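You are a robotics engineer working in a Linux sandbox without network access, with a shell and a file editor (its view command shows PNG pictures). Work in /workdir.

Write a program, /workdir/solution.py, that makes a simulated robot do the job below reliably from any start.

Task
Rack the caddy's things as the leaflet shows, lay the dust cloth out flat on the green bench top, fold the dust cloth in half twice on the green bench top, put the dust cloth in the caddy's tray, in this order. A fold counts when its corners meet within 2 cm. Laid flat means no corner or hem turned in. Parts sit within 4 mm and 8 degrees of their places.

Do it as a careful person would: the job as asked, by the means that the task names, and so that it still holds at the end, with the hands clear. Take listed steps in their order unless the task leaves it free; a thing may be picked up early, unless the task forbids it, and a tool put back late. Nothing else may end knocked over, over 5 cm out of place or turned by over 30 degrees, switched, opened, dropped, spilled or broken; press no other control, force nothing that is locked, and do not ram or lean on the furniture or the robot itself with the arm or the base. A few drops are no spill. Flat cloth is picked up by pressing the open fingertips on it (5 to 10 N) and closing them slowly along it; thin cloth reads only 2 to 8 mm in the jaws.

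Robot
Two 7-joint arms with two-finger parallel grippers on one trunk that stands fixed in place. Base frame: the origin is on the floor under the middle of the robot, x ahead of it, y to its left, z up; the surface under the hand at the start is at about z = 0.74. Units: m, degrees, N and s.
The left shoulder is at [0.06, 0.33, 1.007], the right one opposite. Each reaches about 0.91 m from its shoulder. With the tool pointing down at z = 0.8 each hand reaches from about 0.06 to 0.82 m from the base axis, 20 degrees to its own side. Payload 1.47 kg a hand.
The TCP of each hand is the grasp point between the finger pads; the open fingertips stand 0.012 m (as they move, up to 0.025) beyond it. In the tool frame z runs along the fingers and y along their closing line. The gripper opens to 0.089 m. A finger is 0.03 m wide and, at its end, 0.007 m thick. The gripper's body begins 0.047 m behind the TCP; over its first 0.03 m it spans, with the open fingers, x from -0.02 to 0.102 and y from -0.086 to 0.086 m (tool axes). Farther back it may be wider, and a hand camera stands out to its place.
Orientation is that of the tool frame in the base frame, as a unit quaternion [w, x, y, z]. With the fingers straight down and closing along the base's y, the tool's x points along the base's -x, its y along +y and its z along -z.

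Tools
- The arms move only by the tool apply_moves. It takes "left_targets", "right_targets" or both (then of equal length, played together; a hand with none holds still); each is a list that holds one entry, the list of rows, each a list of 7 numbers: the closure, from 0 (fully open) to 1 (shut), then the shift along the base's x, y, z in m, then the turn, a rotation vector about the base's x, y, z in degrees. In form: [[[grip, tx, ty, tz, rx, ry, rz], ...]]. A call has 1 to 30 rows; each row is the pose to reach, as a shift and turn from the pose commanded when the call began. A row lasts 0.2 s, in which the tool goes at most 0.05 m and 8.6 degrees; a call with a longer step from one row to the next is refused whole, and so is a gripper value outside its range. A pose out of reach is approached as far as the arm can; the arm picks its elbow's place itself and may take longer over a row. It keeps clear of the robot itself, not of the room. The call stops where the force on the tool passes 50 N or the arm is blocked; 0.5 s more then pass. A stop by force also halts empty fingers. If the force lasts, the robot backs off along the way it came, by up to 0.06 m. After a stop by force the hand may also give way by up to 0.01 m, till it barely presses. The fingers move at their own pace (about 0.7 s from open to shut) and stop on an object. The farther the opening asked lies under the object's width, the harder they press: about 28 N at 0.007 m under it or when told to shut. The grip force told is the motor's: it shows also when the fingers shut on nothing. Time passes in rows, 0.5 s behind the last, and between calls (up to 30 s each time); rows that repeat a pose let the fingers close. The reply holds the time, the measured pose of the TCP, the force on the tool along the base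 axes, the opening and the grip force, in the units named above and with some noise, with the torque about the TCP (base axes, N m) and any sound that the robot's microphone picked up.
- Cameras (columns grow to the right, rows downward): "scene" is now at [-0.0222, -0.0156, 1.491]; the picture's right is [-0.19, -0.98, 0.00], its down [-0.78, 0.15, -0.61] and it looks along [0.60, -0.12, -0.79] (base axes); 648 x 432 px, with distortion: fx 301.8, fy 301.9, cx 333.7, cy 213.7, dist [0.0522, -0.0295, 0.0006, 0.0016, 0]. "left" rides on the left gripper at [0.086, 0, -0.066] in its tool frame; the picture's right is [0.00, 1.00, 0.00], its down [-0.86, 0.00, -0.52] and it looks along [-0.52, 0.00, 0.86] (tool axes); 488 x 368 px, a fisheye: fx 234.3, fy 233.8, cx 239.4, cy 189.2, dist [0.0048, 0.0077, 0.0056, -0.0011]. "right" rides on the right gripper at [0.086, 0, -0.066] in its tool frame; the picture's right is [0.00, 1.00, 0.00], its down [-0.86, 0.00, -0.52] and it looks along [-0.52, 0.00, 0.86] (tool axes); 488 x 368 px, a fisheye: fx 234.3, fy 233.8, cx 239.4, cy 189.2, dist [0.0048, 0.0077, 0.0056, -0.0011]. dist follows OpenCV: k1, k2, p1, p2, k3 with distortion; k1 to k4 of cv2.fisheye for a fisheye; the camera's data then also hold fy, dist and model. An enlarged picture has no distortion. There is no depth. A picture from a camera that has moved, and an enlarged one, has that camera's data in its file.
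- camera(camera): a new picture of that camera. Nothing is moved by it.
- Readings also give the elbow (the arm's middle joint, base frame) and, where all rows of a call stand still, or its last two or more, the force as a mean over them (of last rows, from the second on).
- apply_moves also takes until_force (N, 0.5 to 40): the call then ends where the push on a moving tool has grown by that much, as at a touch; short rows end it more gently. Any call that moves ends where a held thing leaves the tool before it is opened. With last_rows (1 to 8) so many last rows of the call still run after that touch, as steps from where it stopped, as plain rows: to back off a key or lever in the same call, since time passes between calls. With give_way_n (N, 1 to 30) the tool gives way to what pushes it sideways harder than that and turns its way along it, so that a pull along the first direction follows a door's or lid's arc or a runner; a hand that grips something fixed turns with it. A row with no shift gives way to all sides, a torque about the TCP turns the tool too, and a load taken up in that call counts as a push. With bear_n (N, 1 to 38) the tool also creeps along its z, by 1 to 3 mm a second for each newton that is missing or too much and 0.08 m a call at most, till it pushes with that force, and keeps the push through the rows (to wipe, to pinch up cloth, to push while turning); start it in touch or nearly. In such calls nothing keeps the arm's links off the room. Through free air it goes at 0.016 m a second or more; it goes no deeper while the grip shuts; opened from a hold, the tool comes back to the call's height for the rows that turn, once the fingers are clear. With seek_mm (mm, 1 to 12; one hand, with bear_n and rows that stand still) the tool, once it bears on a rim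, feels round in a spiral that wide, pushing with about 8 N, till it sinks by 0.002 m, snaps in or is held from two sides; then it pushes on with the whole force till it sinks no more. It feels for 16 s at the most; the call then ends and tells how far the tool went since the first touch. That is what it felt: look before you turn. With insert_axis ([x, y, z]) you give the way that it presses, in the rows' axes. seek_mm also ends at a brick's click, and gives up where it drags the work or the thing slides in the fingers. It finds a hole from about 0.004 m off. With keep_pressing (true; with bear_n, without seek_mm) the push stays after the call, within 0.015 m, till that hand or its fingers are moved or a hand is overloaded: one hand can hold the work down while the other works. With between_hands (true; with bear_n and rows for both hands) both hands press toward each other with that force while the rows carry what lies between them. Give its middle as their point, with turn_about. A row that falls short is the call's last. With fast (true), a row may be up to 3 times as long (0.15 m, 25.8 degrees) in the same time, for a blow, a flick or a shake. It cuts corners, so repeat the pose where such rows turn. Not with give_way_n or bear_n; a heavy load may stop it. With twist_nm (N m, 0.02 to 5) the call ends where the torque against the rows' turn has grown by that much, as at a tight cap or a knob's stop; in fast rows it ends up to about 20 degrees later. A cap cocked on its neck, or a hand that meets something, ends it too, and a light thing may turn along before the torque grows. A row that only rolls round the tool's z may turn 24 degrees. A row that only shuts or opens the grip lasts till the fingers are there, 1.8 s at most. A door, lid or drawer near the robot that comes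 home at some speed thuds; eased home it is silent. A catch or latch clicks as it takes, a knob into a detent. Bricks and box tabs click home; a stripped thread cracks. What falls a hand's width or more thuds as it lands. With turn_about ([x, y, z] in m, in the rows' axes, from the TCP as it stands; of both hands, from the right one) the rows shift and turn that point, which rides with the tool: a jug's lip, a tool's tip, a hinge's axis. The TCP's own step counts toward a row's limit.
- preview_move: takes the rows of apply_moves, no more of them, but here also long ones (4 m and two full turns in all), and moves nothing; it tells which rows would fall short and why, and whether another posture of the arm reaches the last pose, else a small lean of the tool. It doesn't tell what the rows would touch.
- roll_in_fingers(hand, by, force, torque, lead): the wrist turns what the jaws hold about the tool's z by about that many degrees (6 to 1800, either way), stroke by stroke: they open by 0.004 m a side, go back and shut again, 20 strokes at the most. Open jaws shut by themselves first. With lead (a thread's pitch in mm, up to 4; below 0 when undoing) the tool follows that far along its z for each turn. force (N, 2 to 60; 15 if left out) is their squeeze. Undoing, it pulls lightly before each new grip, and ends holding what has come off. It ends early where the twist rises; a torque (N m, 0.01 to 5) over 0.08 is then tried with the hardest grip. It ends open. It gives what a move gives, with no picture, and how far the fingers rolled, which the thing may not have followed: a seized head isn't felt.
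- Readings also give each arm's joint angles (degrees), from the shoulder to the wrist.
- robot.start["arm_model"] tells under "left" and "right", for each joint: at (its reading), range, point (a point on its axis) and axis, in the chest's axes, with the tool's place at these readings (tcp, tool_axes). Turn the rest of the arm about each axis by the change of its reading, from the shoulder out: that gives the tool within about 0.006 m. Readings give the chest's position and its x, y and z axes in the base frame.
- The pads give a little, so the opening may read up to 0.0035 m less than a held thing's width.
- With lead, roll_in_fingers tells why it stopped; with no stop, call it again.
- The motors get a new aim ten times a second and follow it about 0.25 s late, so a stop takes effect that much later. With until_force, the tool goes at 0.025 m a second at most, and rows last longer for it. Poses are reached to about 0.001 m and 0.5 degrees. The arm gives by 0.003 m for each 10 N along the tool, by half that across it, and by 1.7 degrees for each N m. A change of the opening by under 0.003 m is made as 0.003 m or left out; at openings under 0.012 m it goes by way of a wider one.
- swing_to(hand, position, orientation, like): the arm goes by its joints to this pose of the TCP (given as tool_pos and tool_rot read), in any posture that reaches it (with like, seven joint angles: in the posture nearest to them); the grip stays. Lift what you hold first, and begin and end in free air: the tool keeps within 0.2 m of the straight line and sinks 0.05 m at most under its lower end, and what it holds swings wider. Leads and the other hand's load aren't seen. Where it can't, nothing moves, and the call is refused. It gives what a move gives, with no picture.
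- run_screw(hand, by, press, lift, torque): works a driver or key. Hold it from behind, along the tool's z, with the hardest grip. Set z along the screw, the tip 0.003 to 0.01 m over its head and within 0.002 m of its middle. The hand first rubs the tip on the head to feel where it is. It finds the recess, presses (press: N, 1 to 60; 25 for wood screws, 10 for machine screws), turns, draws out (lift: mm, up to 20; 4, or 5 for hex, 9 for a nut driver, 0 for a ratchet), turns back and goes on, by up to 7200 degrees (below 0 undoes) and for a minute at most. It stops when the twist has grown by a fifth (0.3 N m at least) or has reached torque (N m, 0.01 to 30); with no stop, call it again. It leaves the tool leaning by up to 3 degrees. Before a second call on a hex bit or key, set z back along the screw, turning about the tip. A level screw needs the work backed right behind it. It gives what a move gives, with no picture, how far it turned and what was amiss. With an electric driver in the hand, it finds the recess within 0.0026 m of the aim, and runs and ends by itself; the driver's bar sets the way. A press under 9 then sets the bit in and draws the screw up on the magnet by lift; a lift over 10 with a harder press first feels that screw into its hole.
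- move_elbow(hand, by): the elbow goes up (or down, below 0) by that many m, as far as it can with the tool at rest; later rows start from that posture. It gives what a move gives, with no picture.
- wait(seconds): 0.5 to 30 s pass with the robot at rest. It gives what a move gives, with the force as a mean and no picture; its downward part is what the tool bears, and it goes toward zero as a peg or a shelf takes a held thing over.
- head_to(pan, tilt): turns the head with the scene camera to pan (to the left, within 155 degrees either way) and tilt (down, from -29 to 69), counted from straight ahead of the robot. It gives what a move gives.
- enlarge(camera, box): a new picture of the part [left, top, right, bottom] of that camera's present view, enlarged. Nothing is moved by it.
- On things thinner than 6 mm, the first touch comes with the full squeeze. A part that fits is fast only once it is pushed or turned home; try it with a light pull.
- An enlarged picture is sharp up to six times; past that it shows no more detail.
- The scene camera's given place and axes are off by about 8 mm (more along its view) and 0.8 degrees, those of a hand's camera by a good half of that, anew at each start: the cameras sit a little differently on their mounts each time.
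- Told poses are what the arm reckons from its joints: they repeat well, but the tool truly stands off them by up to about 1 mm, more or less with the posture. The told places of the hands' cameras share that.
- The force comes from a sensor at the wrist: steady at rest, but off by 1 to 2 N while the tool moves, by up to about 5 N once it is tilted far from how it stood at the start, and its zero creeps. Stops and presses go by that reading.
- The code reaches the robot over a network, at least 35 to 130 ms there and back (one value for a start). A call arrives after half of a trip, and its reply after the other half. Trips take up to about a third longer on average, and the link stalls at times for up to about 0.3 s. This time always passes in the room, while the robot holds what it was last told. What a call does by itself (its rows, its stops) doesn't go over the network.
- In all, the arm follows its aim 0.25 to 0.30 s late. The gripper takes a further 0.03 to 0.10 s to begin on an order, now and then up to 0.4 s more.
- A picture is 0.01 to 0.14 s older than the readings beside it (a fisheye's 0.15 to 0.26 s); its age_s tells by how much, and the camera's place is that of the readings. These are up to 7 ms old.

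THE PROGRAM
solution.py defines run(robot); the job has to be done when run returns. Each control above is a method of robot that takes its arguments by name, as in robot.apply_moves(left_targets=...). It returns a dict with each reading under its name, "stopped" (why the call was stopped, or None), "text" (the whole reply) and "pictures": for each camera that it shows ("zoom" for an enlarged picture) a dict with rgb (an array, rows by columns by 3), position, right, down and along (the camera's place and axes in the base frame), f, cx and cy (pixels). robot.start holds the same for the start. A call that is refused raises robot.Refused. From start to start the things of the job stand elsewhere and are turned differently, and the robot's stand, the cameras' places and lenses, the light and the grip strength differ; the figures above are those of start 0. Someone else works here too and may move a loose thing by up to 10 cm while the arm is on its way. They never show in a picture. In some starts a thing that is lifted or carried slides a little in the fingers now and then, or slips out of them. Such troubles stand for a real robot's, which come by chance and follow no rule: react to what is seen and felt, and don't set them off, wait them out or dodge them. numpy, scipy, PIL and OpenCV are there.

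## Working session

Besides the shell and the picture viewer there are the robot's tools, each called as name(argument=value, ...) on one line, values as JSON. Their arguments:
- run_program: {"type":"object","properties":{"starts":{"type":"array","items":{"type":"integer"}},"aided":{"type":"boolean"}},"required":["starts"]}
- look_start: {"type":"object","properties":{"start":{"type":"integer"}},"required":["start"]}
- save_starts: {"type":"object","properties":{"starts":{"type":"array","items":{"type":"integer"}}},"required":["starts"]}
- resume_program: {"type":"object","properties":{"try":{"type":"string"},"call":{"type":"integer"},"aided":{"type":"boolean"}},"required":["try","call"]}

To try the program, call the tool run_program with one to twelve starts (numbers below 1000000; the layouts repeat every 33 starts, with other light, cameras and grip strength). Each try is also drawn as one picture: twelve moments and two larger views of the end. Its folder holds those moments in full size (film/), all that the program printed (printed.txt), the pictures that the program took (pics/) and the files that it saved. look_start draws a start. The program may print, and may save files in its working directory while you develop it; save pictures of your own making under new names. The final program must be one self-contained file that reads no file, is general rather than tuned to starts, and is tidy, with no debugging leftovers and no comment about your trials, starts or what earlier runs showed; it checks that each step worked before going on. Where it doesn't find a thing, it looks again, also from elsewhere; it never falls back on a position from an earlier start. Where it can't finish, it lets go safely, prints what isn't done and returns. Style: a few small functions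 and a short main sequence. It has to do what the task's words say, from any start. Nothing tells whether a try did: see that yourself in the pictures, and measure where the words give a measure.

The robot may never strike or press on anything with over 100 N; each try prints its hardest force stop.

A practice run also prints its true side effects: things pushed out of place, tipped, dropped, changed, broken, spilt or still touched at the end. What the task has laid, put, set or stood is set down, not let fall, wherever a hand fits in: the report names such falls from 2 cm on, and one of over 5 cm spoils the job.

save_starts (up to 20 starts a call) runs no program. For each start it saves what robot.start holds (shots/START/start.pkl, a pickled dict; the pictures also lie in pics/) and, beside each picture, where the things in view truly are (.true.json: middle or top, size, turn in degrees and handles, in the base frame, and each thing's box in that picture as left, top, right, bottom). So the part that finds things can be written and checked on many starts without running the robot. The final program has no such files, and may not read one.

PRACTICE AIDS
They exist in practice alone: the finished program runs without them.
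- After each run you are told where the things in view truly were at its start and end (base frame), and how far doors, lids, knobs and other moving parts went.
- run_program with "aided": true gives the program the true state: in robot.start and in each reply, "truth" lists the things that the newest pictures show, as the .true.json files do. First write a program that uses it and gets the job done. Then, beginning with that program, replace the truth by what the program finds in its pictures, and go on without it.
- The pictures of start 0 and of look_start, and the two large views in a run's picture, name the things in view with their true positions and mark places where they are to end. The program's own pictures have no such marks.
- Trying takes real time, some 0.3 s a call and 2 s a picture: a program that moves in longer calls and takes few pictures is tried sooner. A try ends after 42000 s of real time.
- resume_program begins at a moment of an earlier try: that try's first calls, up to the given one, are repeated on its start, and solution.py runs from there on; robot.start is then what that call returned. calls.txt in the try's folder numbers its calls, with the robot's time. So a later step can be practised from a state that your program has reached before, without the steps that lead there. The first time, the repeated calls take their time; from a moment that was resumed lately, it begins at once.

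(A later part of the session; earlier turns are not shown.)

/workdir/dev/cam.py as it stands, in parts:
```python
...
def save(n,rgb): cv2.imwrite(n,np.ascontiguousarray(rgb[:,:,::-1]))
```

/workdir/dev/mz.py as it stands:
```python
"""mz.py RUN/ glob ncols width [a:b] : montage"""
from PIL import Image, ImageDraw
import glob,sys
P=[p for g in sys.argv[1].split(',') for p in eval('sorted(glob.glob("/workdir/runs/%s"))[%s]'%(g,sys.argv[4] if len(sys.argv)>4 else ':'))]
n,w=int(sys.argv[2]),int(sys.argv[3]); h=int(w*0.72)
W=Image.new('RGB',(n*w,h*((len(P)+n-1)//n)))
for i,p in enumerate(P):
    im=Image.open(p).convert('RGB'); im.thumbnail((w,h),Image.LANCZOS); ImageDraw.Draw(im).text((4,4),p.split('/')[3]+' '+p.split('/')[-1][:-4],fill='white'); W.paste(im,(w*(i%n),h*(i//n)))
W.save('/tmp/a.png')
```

```bash
cd /workdir; ls runs/044_start526/pics/*.png | tail -9; python3 - <<'E'
from PIL import Image
import glob
fs=sorted(glob.glob('/workdir/runs/044_start526/pics/*.png'))[-6:]
im=Image.new('RGB',(3*488,2*368))
for k,f in enumerate(fs): im.paste(Image.open(f).resize((488,368)),(k%3*488,k//3*368))
im.save('/tmp/a.png')
E
```

```text
runs/044_start526/pics/367_right.png
runs/044_start526/pics/371_zoom.png
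runs/044_start526/pics/372_right.png
runs/044_start526/pics/373_zoom.png
runs/044_start526/pics/375_right.png
runs/044_start526/pics/384_right.png
runs/044_start526/pics/386_right.png
runs/044_start526/pics/394_right.png
runs/044_start526/pics/397_scene.png
```

View /tmp/a.png

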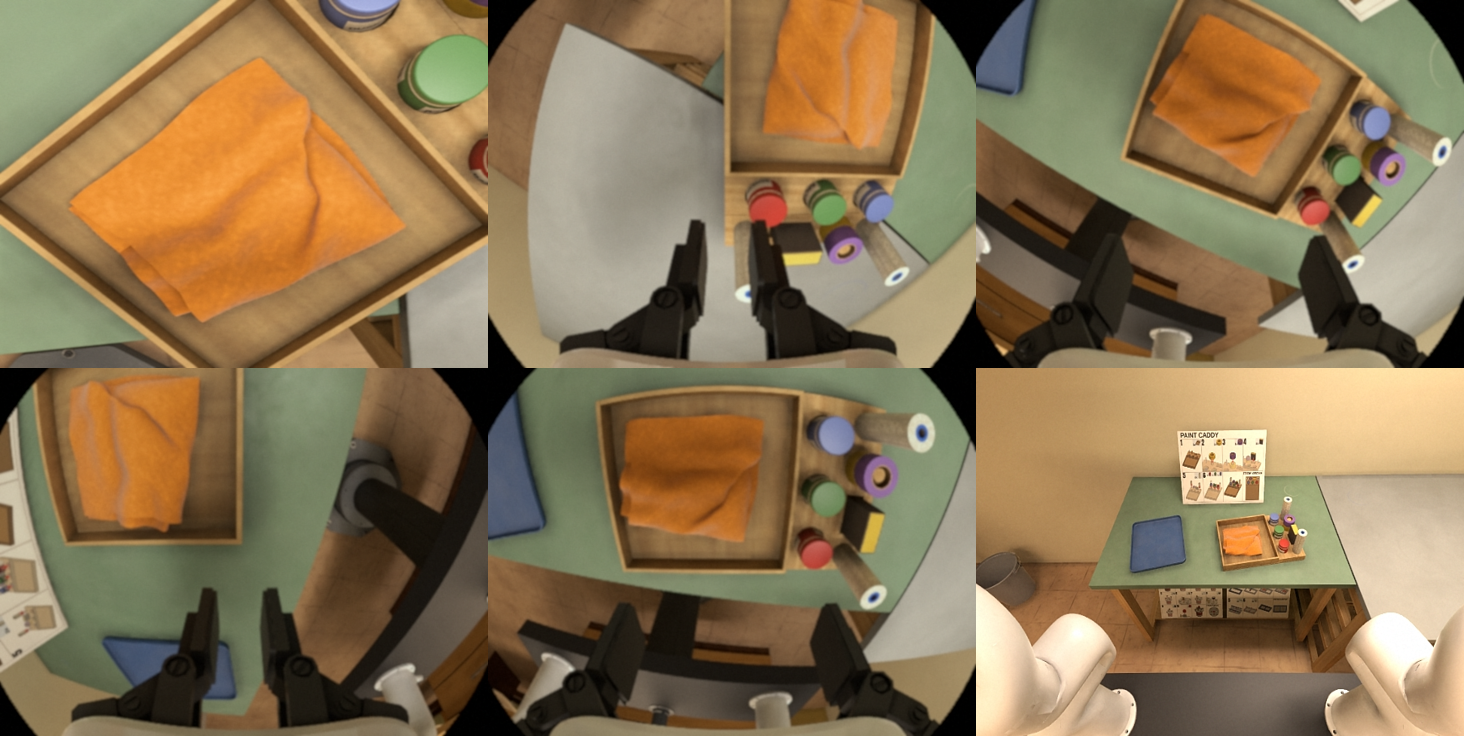

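```bash
cd /workdir; cat > dev/l.py <<'E'
import glob,re,numpy as np
rows=[]
for d in sorted(glob.glob('/workdir/runs/0[2-4]*_start*')):
    try: L=open(d+'/log.txt').read().split('\n')
    except: continue
    S=[(float(m[1]),np.array(m[2].split(),float)) for l in L if (m:=re.match(r'survey t ([\d.]+) .*\[(.*)\]',l))]
    if len(S)<8 or not any(l.startswith('INTRAY') for l in L): continue
    steps=[]
    for (t0,a),(t1,b) in zip(S,S[1:]):
        if np.linalg.norm((b-a)[:2])>0.012: steps.append((round(np.linalg.norm((b-a)[:2])*1000),round((b[2]-a[2]+180)%360-180)))
    s=int(d.split('start')[1])
    tot=(S[-1][1][2]-S[0][1][2]+180)%360-180
    rows.append((abs(tot),d[14:],s%33,round(tot),steps))
rows.sort(reverse=True)
print(len(rows))
for r in rows[:22]: print(*r[1:])
E
dev/py l.py
```

```text
103
044_start526 31 -22 [(80, 0), (303, 1), (20, 1), (309, -24), (69, 0)]
029_start64 31 -5 [(77, -1), (313, 0), (320, -2), (19, -2)]
036_start449 20 5 [(49, 2), (48, 2)]
044_start513 18 4 [(27, 2), (319, 2), (324, 1)]
037_start493 31 -4 [(78, -1), (335, 1), (16, 0), (338, -2), (15, -1)]
032_start224 26 3 [(65, 2), (193, 1), (227, 0)]
028_start31 31 3 [(81, 0), (294, 2), (16, 1), (325, -1)]
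034_start282 18 3 [(24, 1), (322, 1), (328, 0)]
032_start227 29 3 [(137, 1), (39, 1), (139, 1)]
029_start84 18 3 [(27, 1), (310, 1), (316, 0)]
035_start398 2 3 [(28, 2), (130, 0), (129, 1)]
036_start442 13 -3 [(99, -1), (79, 0), (126, -2)]
034_start269 5 2 [(37, 2), (34, 0)]
037_start488 26 2 [(66, 2), (213, 1), (234, 0)]
028_start15 15 -2 [(38, -1), (32, -1)]
036_start458 29 2 [(135, 1), (38, 1), (136, 1)]
035_start411 15 -2 [(40, -1), (18, -1), (35, 0)]
044_start519 24 2 [(54, 1), (54, 1)]
036_start444 15 -2 [(40, -1), (34, -1)]
036_start455 26 2 [(66, 2), (184, 1), (218, 0)]
037_start467 5 2 [(38, 2), (35, 0)]
028_start17 17 -2 [(31, 0), (30, -1)]
```

```bash
cd /workdir; for r in 034 036 037; do echo "#### $r"; cat dev/m_$r.py | cut -c1-190 | grep -v "^$" | head -60; done
```

```text
#### 034
STARTS=[264+k for k in (0,3,5,7,9,12,16,18,21,25,27,30)]
K=STARTS.index(START) if START in STARTS else 0
ARCH=K%2; VARIANT='BH'[ARCH]
def look(rig,tag):
    rig.call('enlarge',camera='scene',box=[100,100,548,400]); _corners(rig,'K '+tag)
def fold_again(rig, zone, strip):
    way = strip[2]
    see_strip(rig, zone); _corners(rig,'K strip')
    grip_hem(rig, "left", hem_hold("left", zone, placed((0, FLAP - CLOTH / 2), strip)[1])); look(rig,'grip')
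    near, far = rig.pose("left"), rig.pose("right").but(lean_x=0, lean_y=0)
    def mirrored(xy, spring):
        return placed(turned(xy - strip[:2], -way) * (1, -1) + spring, strip)
    near_goal = Pose(*mirrored(near.xy, (0.006, 0.005)), BENCH_Z + 0.016, 270 + 2 * way, *min(near.lean_x, 38) * unit(2 * way), 0)
    far_goal = Pose(*mirrored(far.xy, (0, -0.004)), BENCH_Z + 0.016, far.yaw - 180, width=0)
    def pair(share, z, turn):
        left, right = (Pose(*np.add(a, share * np.subtract(b, a))).but(z=BENCH_Z + z, yaw=a.yaw + turn * (b.yaw - a.yaw))
                       for a, b in ((near, near_goal), (far, far_goal)))
        slack = np.sin(np.pi * turn)
        return {"left": left, "right": in_reach("right", right.moved(-0.012 * slack * unit(way), -0.015 * slack * (share > 0.2)))}
    keys=(((0.02, 0.025, 0.08), (0.1, 0.06, 0.3), (0.25, 0.1, 0.45), (0.5, 0.115, 0.5),(0.6, 0.11, 0.7), (0.75, 0.09, 0.9), (0.9, 0.05, 1), (0.97, 0.026, 1), (1, 0.016, 1)),
          ((0.02, 0.025, 0.08), (0.1, 0.065, 0.3), (0.25, 0.11, 0.45), (0.5, 0.13, 0.5),(0.6, 0.125, 0.7), (0.75, 0.103, 0.9), (0.9, 0.06, 1), (0.97, 0.03, 1), (1, 0.016, 1)))[ARCH]
    for a,b in ((0,3),(3,4),(4,6),(6,7),(7,9)):
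        follow(rig, [pair(*key) for key in keys[a:b]], step=0.02, roll=True); look(rig,f's{keys[b-1][0]}')
    check_cloth_held(rig, SIDE)
    free_crease(rig, "right"); look(rig,'crease')
    free_hem(rig, "left", -unit(way)); look(rig,'free')
_gh=grip_hem
def grip_hem(rig,hand,hold):
    if hand=='right': _corners(rig,'K pushed')
    _gh(rig,hand,hold)
    if hand=='right': look(rig,'grip2')
_cc=check_cloth_held
def check_cloth_held(rig,hands):
    who=sys._getframe(1).f_code.co_name
    if who=='lay_packet': rig.view('right'); _tray(rig,'K laid')
    if who=='lift_packet': look(rig,'lifted')
    _cc(rig,hands)
#### 036
STARTS=[429+k for k in (0,5,11,12,13,14,15,20,22,26,29,32)]
K=STARTS.index(START) if START in STARTS else 0
DRAW_AT=(0,0.055)[K%2]; VARIANT='PQ'[K%2]
def look(rig,tag):
    rig.call('enlarge',camera='scene',box=[100,100,548,400]); _corners(rig,'K '+tag)
_fo=follow
def follow(rig,pairs,**k):
    if sys._getframe(1).f_code.co_name!='fold_again': return _fo(rig,pairs,**k)
    if len(pairs)==4: _fo(rig,pairs,**k); look(rig,'s0.5')
    else: _fo(rig,pairs[:3],**k); look(rig,'s0.9'); _fo(rig,pairs[3:],**k); look(rig,'s1')
_gh=grip_hem
def grip_hem(rig,hand,hold):
    _corners(rig,'K pushed' if hand=='right' else 'K strip')
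    _gh(rig,hand,hold); look(rig,'grip2' if hand=='right' else 'grip')
_fh=free_hem
def free_hem(rig,*a): look(rig,'crease'); _fh(rig,*a); look(rig,'free')
_cc=check_cloth_held
def check_cloth_held(rig,hands):
    who=sys._getframe(1).f_code.co_name
    if who=='lay_packet': rig.view('right'); _tray(rig,'K laid')
    if who=='lift_packet': look(rig,'lifted')
    _cc(rig,hands)
#### 037
STARTS=[462+k for k in (5,11,12,13,14,15,19,23,24,26,28,31)]
K=STARTS.index(START) if START in STARTS else 0
VARIANT='NSL'[K%3]
def look(rig,tag):
    rig.call('enlarge',camera='scene',box=[100,100,548,400]); _corners(rig,'K '+tag)
_fo=follow
def follow(rig,pairs,**k):
    if sys._getframe(1).f_code.co_name!='fold_again': return _fo(rig,pairs,**k)
    if len(pairs)==4: _fo(rig,pairs,**k); look(rig,'s0.5')
    else: _fo(rig,pairs[:3],**k); look(rig,'s0.9'); _fo(rig,pairs[3:],**k); look(rig,'s1')
_gh=grip_hem
def grip_hem(rig,hand,hold):
    _corners(rig,'K pushed' if hand=='right' else 'K strip')
    _gh(rig,hand,hold); look(rig,'grip2' if hand=='right' else 'grip')
_fh=free_hem
def free_hem(rig,*a): look(rig,'crease'); _fh(rig,*a); look(rig,'free')
_cc=check_cloth_held
def check_cloth_held(rig,hands):
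    who=sys._getframe(1).f_code.co_name
    if who=='lay_packet': rig.view('right'); _tray(rig,'K laid')
    if who=='lift_packet': look(rig,'lifted')
    _cc(rig,hands)
_sc=spread_cloth
def spread_cloth(rig,zone):
    o=_sc(rig,zone)
    if VARIANT!='S': return o
    ends={hand:in_reach(hand,Pose(*o.corner(NEAR,side)+(0.026,-side*0.018),BENCH_Z+0.004,-90*side,0,0,0),AWAY,0.06) for hand,side in SIDE.items()}
    draw(rig,ends,{hand:0.008*side*LEFT for hand,side in SIDE.items()}); look(rig,'stretched')
    o=see_cloth(rig,zone); _corners(rig,'K stretch2')
    return o
def fold_once(rig, zone):
    start, hang, askew = poses(rig), (CLOTH - PINCH) / 2, -7
    half = distance(start["left"].xy, start["right"].xy) / 2
    dy=0.02*(VARIANT=='L')
    def pair(x, z, yaw, y=0):
        middle = (zone.edge + x - 0.007, zone.y+y, yaw)
        return {hand: in_reach(hand, Pose(*placed((0, side * half), middle), BENCH_Z + z, yaw - 90 * side, width=0))
                for hand, side in SIDE.items()}
    rig.move({hand: in_reach(hand, pose.but(z=BENCH_Z + hang + 0.025)) for hand, pose in start.items()}, step=0.02)
    rig.move(pair(-0.025, hang + 0.02, 0,dy), step=0.025, rest=1); look(rig,'hang')
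    follow(rig, [pair(-0.022, hang - 0.03, 0,dy), pair(0.03, hang - 0.045, 0,dy*.75)],step=0.02); look(rig,'touch')
    follow(rig, [pair(hang - 0.045, 0.04, askew,dy*.25), pair(hang, 0.012, askew)], step=0.02); look(rig,'lay1')
    check_cloth_held(rig, SIDE)
    free_crease(rig, "left")
    return np.r_[placed((-hang - 0.003, 0), (zone.edge + hang - 0.007, zone.y, askew)), askew]
```

```bash
cd /workdir; cat dev/cu.py; ls runs/044_start509/pics/*.png | tail -32 | xargs -n1 basename | tr '\n' ' '; grep -E "FLAT|K strip" -B1 runs/044_start5*/log.txt | grep -E "K strip|   true" | cut -c15-130
```

```text
"""cu.py RUN starts: close-ups of the packet on the bench and in the tray"""
import cv2,numpy as np,glob,sys,json
a=[];b=[]
for s in sys.argv[2].split(','):
    P=[p for p in sorted(glob.glob(f'/workdir/runs/{sys.argv[1]}_start{s}/pics/*_zoom.png')) if json.load(open(p[:-3]+'json'))['f']>550 and cv2.imread(p).shape[1]<600]
    for r,p in zip((a,b),P[-2:]): r.append(cv2.putText(cv2.resize(cv2.imread(p),(320,320),interpolation=cv2.INTER_AREA),s,(4,22),0,.8,(255,255,255),2))
cv2.imwrite('/tmp/a.png',np.vstack([np.hstack(a),np.hstack(b)]))
132_right.png 134_right.png 140_right.png 148_right.png 150_right.png 156_right.png 164_right.png 165_scene.png 167_zoom.png 169_zoom.png 170_scene.png 172_zoom.png 196_zoom.png 208_zoom.png 224_zoom.png 230_zoom.png 233_left.png 236_left.png 245_zoom.png 246_right.png 247_zoom.png 249_right.png 251_zoom.png 259_zoom.png 264_zoom.png 267_zoom.png 269_right.png 273_right.png 278_zoom.png 279_right.png 280_zoom.png 283_scene.png 500/log.txt-   true [[345, 147, 1], [5, 134, 1], [9, -201, 1], [351, -191, 1]] top 0.746 open 1.0 spread 484
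500/log.txt:  K strip true [[14, 168, 1], [12, 158, 2], [-30, -176, -3], [-28, -171, -7]] top 0.768 open 0.51 spread
504/log.txt-   true [[351, 79, 1], [9, 67, 1], [11, -266, 1], [353, -258, 1]] top 0.746 open 1.0 spread 484
504/log.txt:  K strip true [[15, 102, 1], [12, 89, 3], [-30, -240, -5], [-29, -237, -7]] top 0.768 open 0.51 spread 
507/log.txt-   true [[351, 10, 1], [9, 2, 1], [10, -335, 1], [351, -327, 2]] top 0.745 open 1.0 spread 485
507/log.txt:  K strip true [[14, 32, 1], [13, 22, 3], [-30, -312, -3], [-28, -307, -7]] top 0.768 open 0.51 spread 3
509/log.txt-   true [[349, 119, 1], [7, 111, 1], [9, -224, 1], [348, -220, 2]] top 0.746 open 1.0 spread 483
509/log.txt:  K strip true [[14, 141, 1], [13, 133, 3], [-29, -200, -2], [-29, -198, -9]] top 0.768 open 0.51 spread
511/log.txt-   true [[351, 51, 1], [8, 43, 1], [9, -292, 1], [350, -288, 3]] top 0.746 open 1.0 spread 484
511/log.txt:  K strip true [[15, 72, 1], [12, 63, 2], [-30, -270, -3], [-27, -267, -7]] top 0.768 open 0.51 spread 3
513/log.txt-   true [[344, 116, 1], [2, 108, 1], [4, -227, 1], [344, -224, 1]] top 0.745 open 1.0 spread 483
513/log.txt:  K strip true [[13, 136, 1], [12, 127, 3], [-25, -206, -3], [-26, -204, -4]] top 0.768 open 0.51 spread
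516/log.txt-   true [[348, 121, 1], [6, 109, 1], [7, -226, 1], [349, -218, 1]] top 0.745 open 1.0 spread 487
516/log.txt:  K strip true [[20, 144, 1], [17, 134, 2], [-28, -199, -2], [-25, -195, -4]] top 0.767 open 0.51 spread
519/log.txt-   true [[351, 101, 1], [9, 93, 1], [9, -241, 1], [348, -240, 1]] top 0.745 open 1.0 spread 484
519/log.txt:  K strip true [[10, 121, 1], [10, 111, 3], [-25, -221, -3], [-25, -219, -5]] top 0.768 open 0.51 spread
522/log.txt-   true [[348, 169, 1], [6, 159, 1], [9, -177, 1], [350, -170, 2]] top 0.746 open 1.0 spread 484
522/log.txt:  K strip true [[14, 191, 1], [11, 182, 2], [-30, -152, -4], [-29, -148, -8]] top 0.769 open 0.51 spread
526/log.txt-   true [[351, 149, 1], [9, 134, 1], [10, -199, 1], [351, -192, 1]] top 0.745 open 1.0 spread 487
526/log.txt:  K strip true [[13, 172, 1], [11, 157, 3], [-29, -174, -6], [-28, -167, -8]] top 0.769 open 0.51 spread
```

```bash
cd /workdir; cat dev/st9.py | head -40; cat > dev/l.py <<'E'
import sys,glob,re,json,numpy as np
np.set_printoptions(linewidth=170,suppress=True)
g=lambda l:np.array(json.loads(re.search(r'true (\[\[.*?\]\])',l)[1]),float)
rows=[]
for run in ('035','036','037','044'):
  for d in sorted(glob.glob(f'/workdir/runs/{run}_start*')):
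    L=open(d+'/log.txt').read().split('\n')
    if 'FOLD2' not in L or L[0][8:]=='S': continue
    f=lambda tag:g([l for l in L if l.strip().startswith(tag)][0])
    last=lambda tag:g([l for l in L[:L.index(tag)] if ' true [[' in l][-1])
    zy=float([l for l in L if l.startswith('zone')][0].split()[2])*1000
    try: S,G,s1,F=f('K strip'),f('K grip '),f('K s1'),last('FOLD2')
    except Exception as e: continue
    FL=last('FLAT')
    t=lambda C:(C[2]+C[3]-C[0]-C[1])[:2]/2
    rows.append((run+L[0][8:],np.r_[S[:,1].mean()-zy,S[:2,1].mean()-S[2:,1].mean(),G[2:,1].mean()-zy,t(s1),t(F),(FL[0]-FL[1])[1],(FL[3]-FL[2])[1],(S[0]-S[1])[1],(S[3]-S[2])[1]]))
V=sorted({r[0] for r in rows}); A=[]
print('mid len gripy | s1x s1y Fx Fy | flat01 flat32 S01 S32')
for v in V:
    B=np.array([r[1] for r in rows if r[0]==v]); print(v,len(B),B.mean(0).round(1),B.std(0).round(1)); A.append(B-B.mean(0))
A=np.vstack(A); print(A.std(0).round(1)); print(np.corrcoef(A.T).round(2))
E
dev/py l.py
```

```text
import sys,glob,re,json,numpy as np
g=lambda l:np.array(json.loads(re.search(r'true (\[\[.*?\]\])',l)[1]),float)
A=[]
for run in sys.argv[1].split(','):
  for d in sorted(glob.glob(f'/workdir/runs/{run}_start*')):
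    L=open(d+'/log.txt').read().split('\n')
    if 'FOLD2' not in L: continue
    y=float([l for l in L if l.startswith('zone')][0].split()[2])*1000
    last=lambda tag:g([l for l in L[:L.index(tag)] if ' true [[' in l][-1])-[0,y,0]
    b=[k for k,l in enumerate(L) if l.startswith('strip')][0]; S=g([l for l in L[b:] if ' true [[' in l][0])-[0,y,0]
    A.append([last('FLAT'),S,last('FOLD2'),last('PUSHED')])
A=np.array(A); np.set_printoptions(suppress=True,precision=1,linewidth=200)
for k,n in enumerate(['FLAT','S','F','P']): print(n,A[:,k].mean(0).round(1).tolist(),'\n   sd',A[:,k].std(0).round(1).tolist())
mid len gripy | s1x s1y Fx Fy | flat01 flat32 S01 S32
036P 6 [  18.2  335.8 -147.3   13.7   -5.2    0.6    0.    11.8    8.5    9.7    3. ] [1.4 0.6 1.5 2.6 2.4 3.  2.  4.3 4.7 1.1 1.4]
036Q 6 [  17.2  336.2 -148.3   15.4   -2.7    1.6    3.4    9.2    6.    10.     3. ] [2.  1.1 2.6 4.4 4.9 3.5 3.1 2.2 2.2 1.2 2.1]
037L 4 [  18.5  335.2 -147.1   15.2   -9.5   -2.    -3.2   10.2    6.     9.2    2.2] [2.8 0.6 3.6 5.2 5.9 3.5 5.4 0.8 2.  0.8 0.8]
037N 4 [  19.7  336.5 -146.3   13.4  -10.8   -1.5   -4.2    8.     4.5    9.     3. ] [2.2 0.5 3.1 2.7 5.  1.9 3.2 2.5 1.7 1.  1.7]
0440 12 [  19.2  335.9 -146.4    9.2   -7.7    4.5    3.6   10.     5.7   10.2    3.7] [1.2 0.8 1.5 2.9 4.1 5.9 5.2 2.6 2.8 1.9 1.4]
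[1.8 0.8 2.3 3.5 4.4 4.4 4.2 2.8 3.  1.4 1.6]
[[ 1.    0.13  0.86 -0.67 -0.94 -0.44 -0.72  0.06  0.13 -0.12  0.29]
 [ 0.13  1.   -0.2   0.15 -0.05 -0.04 -0.11 -0.27  0.1  -0.48  0.38]
 [ 0.86 -0.2   1.   -0.59 -0.85 -0.3  -0.51  0.02  0.01 -0.05  0.01]
 [-0.67  0.15 -0.59  1.    0.66  0.63  0.46 -0.19 -0.29 -0.14 -0.43]
 [-0.94 -0.05 -0.85  0.66  1.    0.48  0.81 -0.01 -0.06  0.1  -0.17]
 [-0.44 -0.04 -0.3   0.63  0.48  1.    0.42 -0.12 -0.25  0.06 -0.26]
 [-0.72 -0.11 -0.51  0.46  0.81  0.42  1.    0.05 -0.01  0.2  -0.05]
 [ 0.06 -0.27  0.02 -0.19 -0.01 -0.12  0.05  1.    0.81  0.66  0.41]
 [ 0.13  0.1   0.01 -0.29 -0.06 -0.25 -0.01  0.81  1.    0.35  0.51]
 [-0.12 -0.48 -0.05 -0.14  0.1   0.06  0.2   0.66  0.35  1.    0.44]
 [ 0.29  0.38  0.01 -0.43 -0.17 -0.26 -0.05  0.41  0.51  0.44  1.  ]]
```

```bash
cd /workdir; for d in runs/039_* runs/04[0-3]_*; do echo "== $d"; grep -E "true \[\[" $d/log.txt | cut -c1-120; done; cat dev/m_r2.py dev/v.py dev/res.py dev/last.sh
```

```text
== runs/039_start990
  K begin true [[13, 51, 1], [11, 45, 2], [-22, -286, 26], [-12, -288, 15]] top 0.768 open 0.5 spread 340
  K s0.5 true [[13, 51, 1], [11, 45, 2], [9, -119, 159], [25, -121, 153]] top 0.899 open 0.3 spread 172
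  K s1 true [[13, 53, 1], [11, 47, 2], [25, 45, 39], [37, 52, 28]] top 0.779 open 0.25 spread 26
  K crease true [[13, 53, 1], [11, 47, 2], [25, 45, 39], [37, 52, 28]] top 0.779 open 0.25 spread 26
  K opened true [[13, 53, 1], [11, 47, 2], [29, 46, 39], [43, 54, 29]] top 0.779 open 0.26 spread 33
  K free true [[13, 53, 1], [11, 47, 3], [14, 50, 13], [32, 57, 12]] top 0.771 open 0.26 spread 23
   true [[13, 53, 1], [11, 47, 3], [14, 50, 13], [32, 57, 12]] top 0.771 open 0.26 spread 23
   true [[13, 53, 1], [11, 47, 3], [14, 50, 13], [32, 57, 12]] top 0.771 open 0.26 spread 23
   true [[-22, 49, -1], [-23, 43, 2], [-21, 47, 6], [-3, 57, 10]] top 0.771 open 0.25 spread 24
  K grip2 true [[-16, 49, 21], [-18, 42, 24], [-15, 51, 25], [-2, 59, 16]] top 0.771 open 0.24 spread 23
  K lifted true [[52, -12, 375], [54, -19, 379], [56, -10, 378], [60, -3, 363]] top 1.119 open 0.11 spread 17
K laid t 492.9 true [[-80, -56, 34], [-73, -54, 38], [-82, -52, 36], [-89, -49, 22]] top 0.784 open 0.22 spread 23
INTRAY t 502.1 true [[-81, -86, 1], [-75, -85, 3], [-84, -82, 7], [-92, -66, 7]] top 0.783 open 0.24 spread 26
== runs/040_start990
  K begin true [[13, 51, 1], [11, 45, 2], [-22, -286, 26], [-12, -288, 15]] top 0.768 open 0.5 spread 340
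  K s0.75 true [[13, 51, 1], [11, 45, 2], [12, -32, 128], [27, -24, 120]] top 0.868 open 0.27 spread 83
  K s0.9 true [[13, 51, 1], [11, 45, 2], [16, 14, 83], [28, 23, 72]] top 0.823 open 0.25 spread 37
  K s1 true [[13, 51, 1], [11, 45, 3], [22, 42, 35], [34, 50, 24]] top 0.775 open 0.25 spread 24
  K crease true [[13, 51, 1], [11, 45, 3], [22, 42, 35], [34, 51, 24]] top 0.775 open 0.26 spread 24
   true [[12, 52, 1], [10, 46, 3], [11, 45, 15], [28, 58, 11]] top 0.77 open 0.26 spread 22
== runs/041_start999
  K begin true [[14, 97, 1], [13, 88, 3], [-19, -246, 3], [-13, -243, 1]] top 0.769 open 0.51 spread 345
  K grip2 true [[14, 97, 1], [13, 88, 3], [-18, -242, 22], [-10, -242, 14]] top 0.769 open 0.51 spread 341
  K s0.5 true [[14, 97, 1], [13, 88, 3], [17, -74, 158], [26, -76, 151]] top 0.898 open 0.29 spread 173
  K s1 true [[15, 104, 1], [13, 95, 3], [30, 90, 36], [39, 92, 27]] top 0.776 open 0.25 spread 27
  K crease true [[15, 104, 1], [13, 95, 3], [30, 90, 35], [38, 92, 27]] top 0.775 open 0.25 spread 26
  K opened true [[15, 104, 1], [13, 95, 3], [34, 89, 33], [45, 96, 25]] top 0.773 open 0.25 spread 32
  K free true [[15, 104, 1], [13, 95, 3], [19, 93, 8], [34, 99, 10]] top 0.771 open 0.25 spread 21
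   true [[15, 104, 1], [13, 95, 3], [19, 93, 8], [34, 99, 10]] top 0.771 open 0.25 spread 21
   true [[15, 104, 1], [13, 95, 3], [19, 93, 8], [34, 99, 10]] top 0.771 open 0.25 spread 21
   true [[-24, 103, -6], [-26, 94, 0], [-20, 94, 5], [-6, 100, 9]] top 0.772 open 0.26 spread 21
  K grip2 true [[-18, 103, 19], [-18, 95, 25], [-13, 98, 22], [-4, 103, 15]] top 0.771 open 0.25 spread 16
  K lifted true [[50, 42, 376], [54, 33, 380], [56, 37, 375], [62, 41, 364]] top 1.12 open 0.11 spread 12
K laid t 477.2 true [[-60, 83, 34], [-55, 75, 37], [-52, 78, 30], [-49, 82, 25]] top 0.795 open 0.2 spread 15
INTRAY t 485.8 true [[-111, 77, 8], [-111, 68, 9], [-101, 76, 5], [-89, 84, 9]] top 0.794 open 0.22 spread 27
== runs/042_start1008
  K begin true [[16, 153, 1], [13, 142, 2], [-23, -190, 1], [-21, -187, -1]] top 0.768 open 0.5 spread 345
  K grip2 true [[16, 153, 1], [13, 142, 2], [-22, -187, 29], [-17, -184, 24]] top 0.769 open 0.5 spread 342
  K s0.5 true [[17, 154, 1], [13, 143, 2], [15, -17, 165], [20, -18, 160]] top 0.905 open 0.28 spread 172
  K s1 true [[18, 157, 1], [14, 147, 3], [28, 148, 41], [33, 149, 37]] top 0.781 open 0.26 spread 19
  K crease true [[14, 157, 1], [10, 147, 3], [27, 148, 41], [32, 148, 37]] top 0.781 open 0.27 spread 22
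  K opened true [[14, 157, 1], [10, 147, 3], [33, 147, 46], [39, 146, 44]] top 0.786 open 0.27 spread 29
  K free true [[14, 157, 1], [10, 147, 3], [10, 157, 3], [18, 154, 6]] top 0.764 open 0.27 spread 11
   true [[14, 157, 1], [10, 147, 3], [10, 157, 3], [18, 154, 6]] top 0.764 open 0.27 spread 11
   true [[14, 157, 1], [10, 147, 3], [10, 157, 3], [18, 154, 6]] top 0.764 open 0.27 spread 11
   true [[-16, 154, 1], [-19, 144, 3], [-20, 155, 2], [-13, 151, 6]] top 0.763 open 0.27 spread 11
  K grip2 true [[-12, 153, 19], [-15, 143, 23], [-15, 157, 25], [-11, 151, 23]] top 0.767 open 0.26 spread 14
  K lifted true [[54, 93, 371], [54, 83, 375], [55, 96, 376], [57, 90, 372]] top 1.12 open 0.1 spread 13
K laid t 498.8 true [[55, -77, 32], [55, -67, 36], [54, -80, 38], [52, -75, 34]] top 0.787 open 0.23 spread 13
INTRAY t 507.6 true [[84, -76, 1], [85, -65, 3], [86, -79, 2], [78, -74, 5]] top 0.779 open 0.25 spread 14
== runs/043_start999
  K begin true [[14, 97, 1], [13, 88, 3], [-19, -246, 3], [-13, -243, 1]] top 0.769 open 0.51 spread 345
  K s1 true [[15, 99, 1], [13, 90, 3], [35, 92, 38], [42, 93, 31]] top 0.778 open 0.25 spread 29
  K opened true [[15, 99, 1], [13, 90, 3], [33, 92, 31], [41, 95, 23]] top 0.772 open 0.25 spread 28
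  K half true [[14, 99, 1], [12, 90, 3], [22, 94, 23], [31, 96, 16]] top 0.769 open 0.25 spread 20
  K free true [[14, 99, 1], [13, 91, 3], [24, 89, 4], [31, 95, 9]] top 0.768 open 0.25 spread 18
   true [[14, 99, 1], [13, 91, 3], [25, 89, 4], [31, 96, 9]] top 0.767 open 0.26 spread 19
def fold_again(rig, zone, strip):
    way = strip[2]
    near, far = rig.pose("left"), rig.pose("right").but(lean_x=0, lean_y=0)
    def mirrored(pose, spring):
        return (*placed(turned(pose.xy - strip[:2], -way) * (1, -1) + spring, strip), BENCH_Z)
    near_goal = Pose(*mirrored(near, SN), 270 + 2 * way, *min(near.lean_x, LEAN) * unit(2 * way), 0)
    far_goal = Pose(*mirrored(far, SF), far.yaw - 180, width=0)
    def pair(share, z, turn):
        left, right = (between(a, b, share).but(z=BENCH_Z + z, yaw=between(a, b, turn).yaw)
                       for a, b in ((near, near_goal), (far, far_goal)))
        slack = np.sin(np.pi * turn)
        right = right.moved(-SLACK[0] * slack * unit(way), -SLACK[1] * slack * (share > 0.2)+DZ*(share>.95))
        return {"left": left, "right": in_reach("right", right)}
    follow(rig, [pair(*key) for key in RISE], step=0.02, roll=True)
    for keys in FALL:
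        follow(rig, [pair(*key) for key in keys], step=0.02, roll=True); rig.view('left'); _corners(rig,f'K s{keys[-1][0]}')
    _log(rig,'',SIDE)
    release(rig,way)
def release(rig,way):
    free_crease(rig, "right"); rig.view('left'); _corners(rig,'K crease')
    free_hem(rig,'left',-unit(way))
def run(robot):
    rig=resumed(robot)
    if rig.pose('left').z>0.9: zone,strip=strip_seen(rig); grip_hem(rig, "left", hem_hold("left", zone, placed((0, FLAP - CLOTH / 2), strip)[1]))
    else: zone,strip=strip_of(rig)
    fold_again(rig,zone,strip); withdraw(rig); p=see_packet(rig,zone); closeup(rig,p.centre,70)
SN,SF,LEAN,SLACK=(0.005,0.0015),(0,-0.005),38,(0.012,0.015)
RISE = ((0.02, 0.025, 0.08), (0.1, 0.065, 0.3), (0.25, 0.11, 0.45), (0.5, 0.13, 0.5))
FALL = (((0.6, 0.125, 0.7), (0.75, 0.103, 0.9), (0.9, 0.06, 1), (0.97, 0.03, 1), (1, 0.016, 1)),)
DZ=0
SN,SF,DZ=(0.007,0.0015),(0.003,-0.005),-0.008
FALL = (((0.6, 0.125, 0.7), (0.75, 0.103, 0.9), (0.9, 0.06, 1), (0.97, 0.033, 1), (1, 0.02, 1)),)
def release(rig,way):
    opened=rig.pose('left').but(width=0.014); back=-unit(way)
    rig.move({'left':opened},rest=1); rig.view('left'); _corners(rig,'K opened')
    rig.move({'left':opened.moved(0.02*back)},step=0.01); rig.view('left'); _corners(rig,'K half')
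    rig.move({'left':[opened.moved(x*back,z) for x,z in ((0.035,0),(0.04,0.02),(0.04,0.06))]},step=0.01); rig.view('left'); _corners(rig,'K free')
    free_crease(rig, "right")

MOUNTS={990: ([0.00339, -0.0034, 0.00676, -0.00243, -0.00671, -0.00529], [0.89, 0.967, 0.959]), 999: ([0.00036, 0.00104, 0.00045, 0.00307, 0.00268, 0.00084], [0.704, 0.798, 0.749]), 1008: ([-0.00191, 0.00107, -0.00774, -0.00339, -0.00643, -0.00332], [0.788, 0.882, 0.874]), 996: ([0.00081, 0.00242, 0.00183, 0.00132, 0.00313, 0.00153], [0.965, 1.073, 1.083]), 1002: ([0.0049, -0.00093, -0.00815, 0.00569, 0.00199, -7e-05], [0.993, 1.0, 0.907])}
def look(rig,tag):
    rig.call('enlarge',camera='scene',box=[200,160,448,330]); _corners(rig,'K '+tag)
def resumed(robot):
    rig=Rig(robot); rig.widths=dict.fromkeys(SIDE,0)
    if START in MOUNTS: rig.mounts['right']=np.array(MOUNTS[START][0]); rig.gains['right']=np.array(MOUNTS[START][1],np.float32)
    rig.call('camera',camera='scene'); X0[0]=_true(rig,'green bench top')[0]['top'][0]-.32
    T=_true(rig,"caddy's tray"); rig.caddy=np.r_[T[0]['top'][:2],T[0]['yaw']] if T else None
    _corners(rig,'K begin'); _log(rig,'begin',SIDE)
    return rig
def strip_of(rig):
    near=rig.pose('left'); hang=(CLOTH-PINCH)/2; edge=near.x+0.004
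    off=placed((0,FLAP-CLOTH/2),np.r_[placed((-hang-0.003,0),(0,0,-7)),-7])[1]
    zone=Zone(edge,near.y-off); note('zone',*zone,'true',X0[0])
    return zone,np.r_[placed((-hang-0.003,0),(zone.edge+hang-0.007,zone.y,-7)),-7]
def strip_seen(rig):
    p=rig.pose('left'); zone=Zone(p.x+0.005,p.y-0.12); hang=(CLOTH-PINCH)/2; note('zone',*zone,'true',X0[0]); rig.widths['left']=0.024
    return zone,np.r_[placed((-hang-0.003,0),(zone.edge+hang-0.007,zone.y,-7)),-7]
cd /workdir; d=$(ls -d runs/* | tail -1); date; grep -v -E '^(VARIANT|zone|begin|  K begin)' $d/log.txt | cut -c1-230; dev/py mz.py "${d#runs/}/pics/*.png" ${1:-4} 480 ${2:-1:} 
```

```bash
cd /workdir; python3 - <<'E'
from PIL import Image
import glob,json
rows=[]
for s in (504,513,497):
    fs=sorted(glob.glob(f'/workdir/runs/044_start{s}/pics/*.png'))
    L=[f for f in fs if f.endswith('_left.png')][-2:]
    k=fs.index(L[-1]); rows.append([fs[fs.index(L[0])-1]]+L+[fs[k+2]])
im=Image.new('RGB',(4*400,3*300))
for j,r in enumerate(rows):
    for i,f in enumerate(r): im.paste(Image.open(f).resize((400,300)),(i*400,j*300))
im.save('/tmp/a.png')
E
```

```text
(no output)
```

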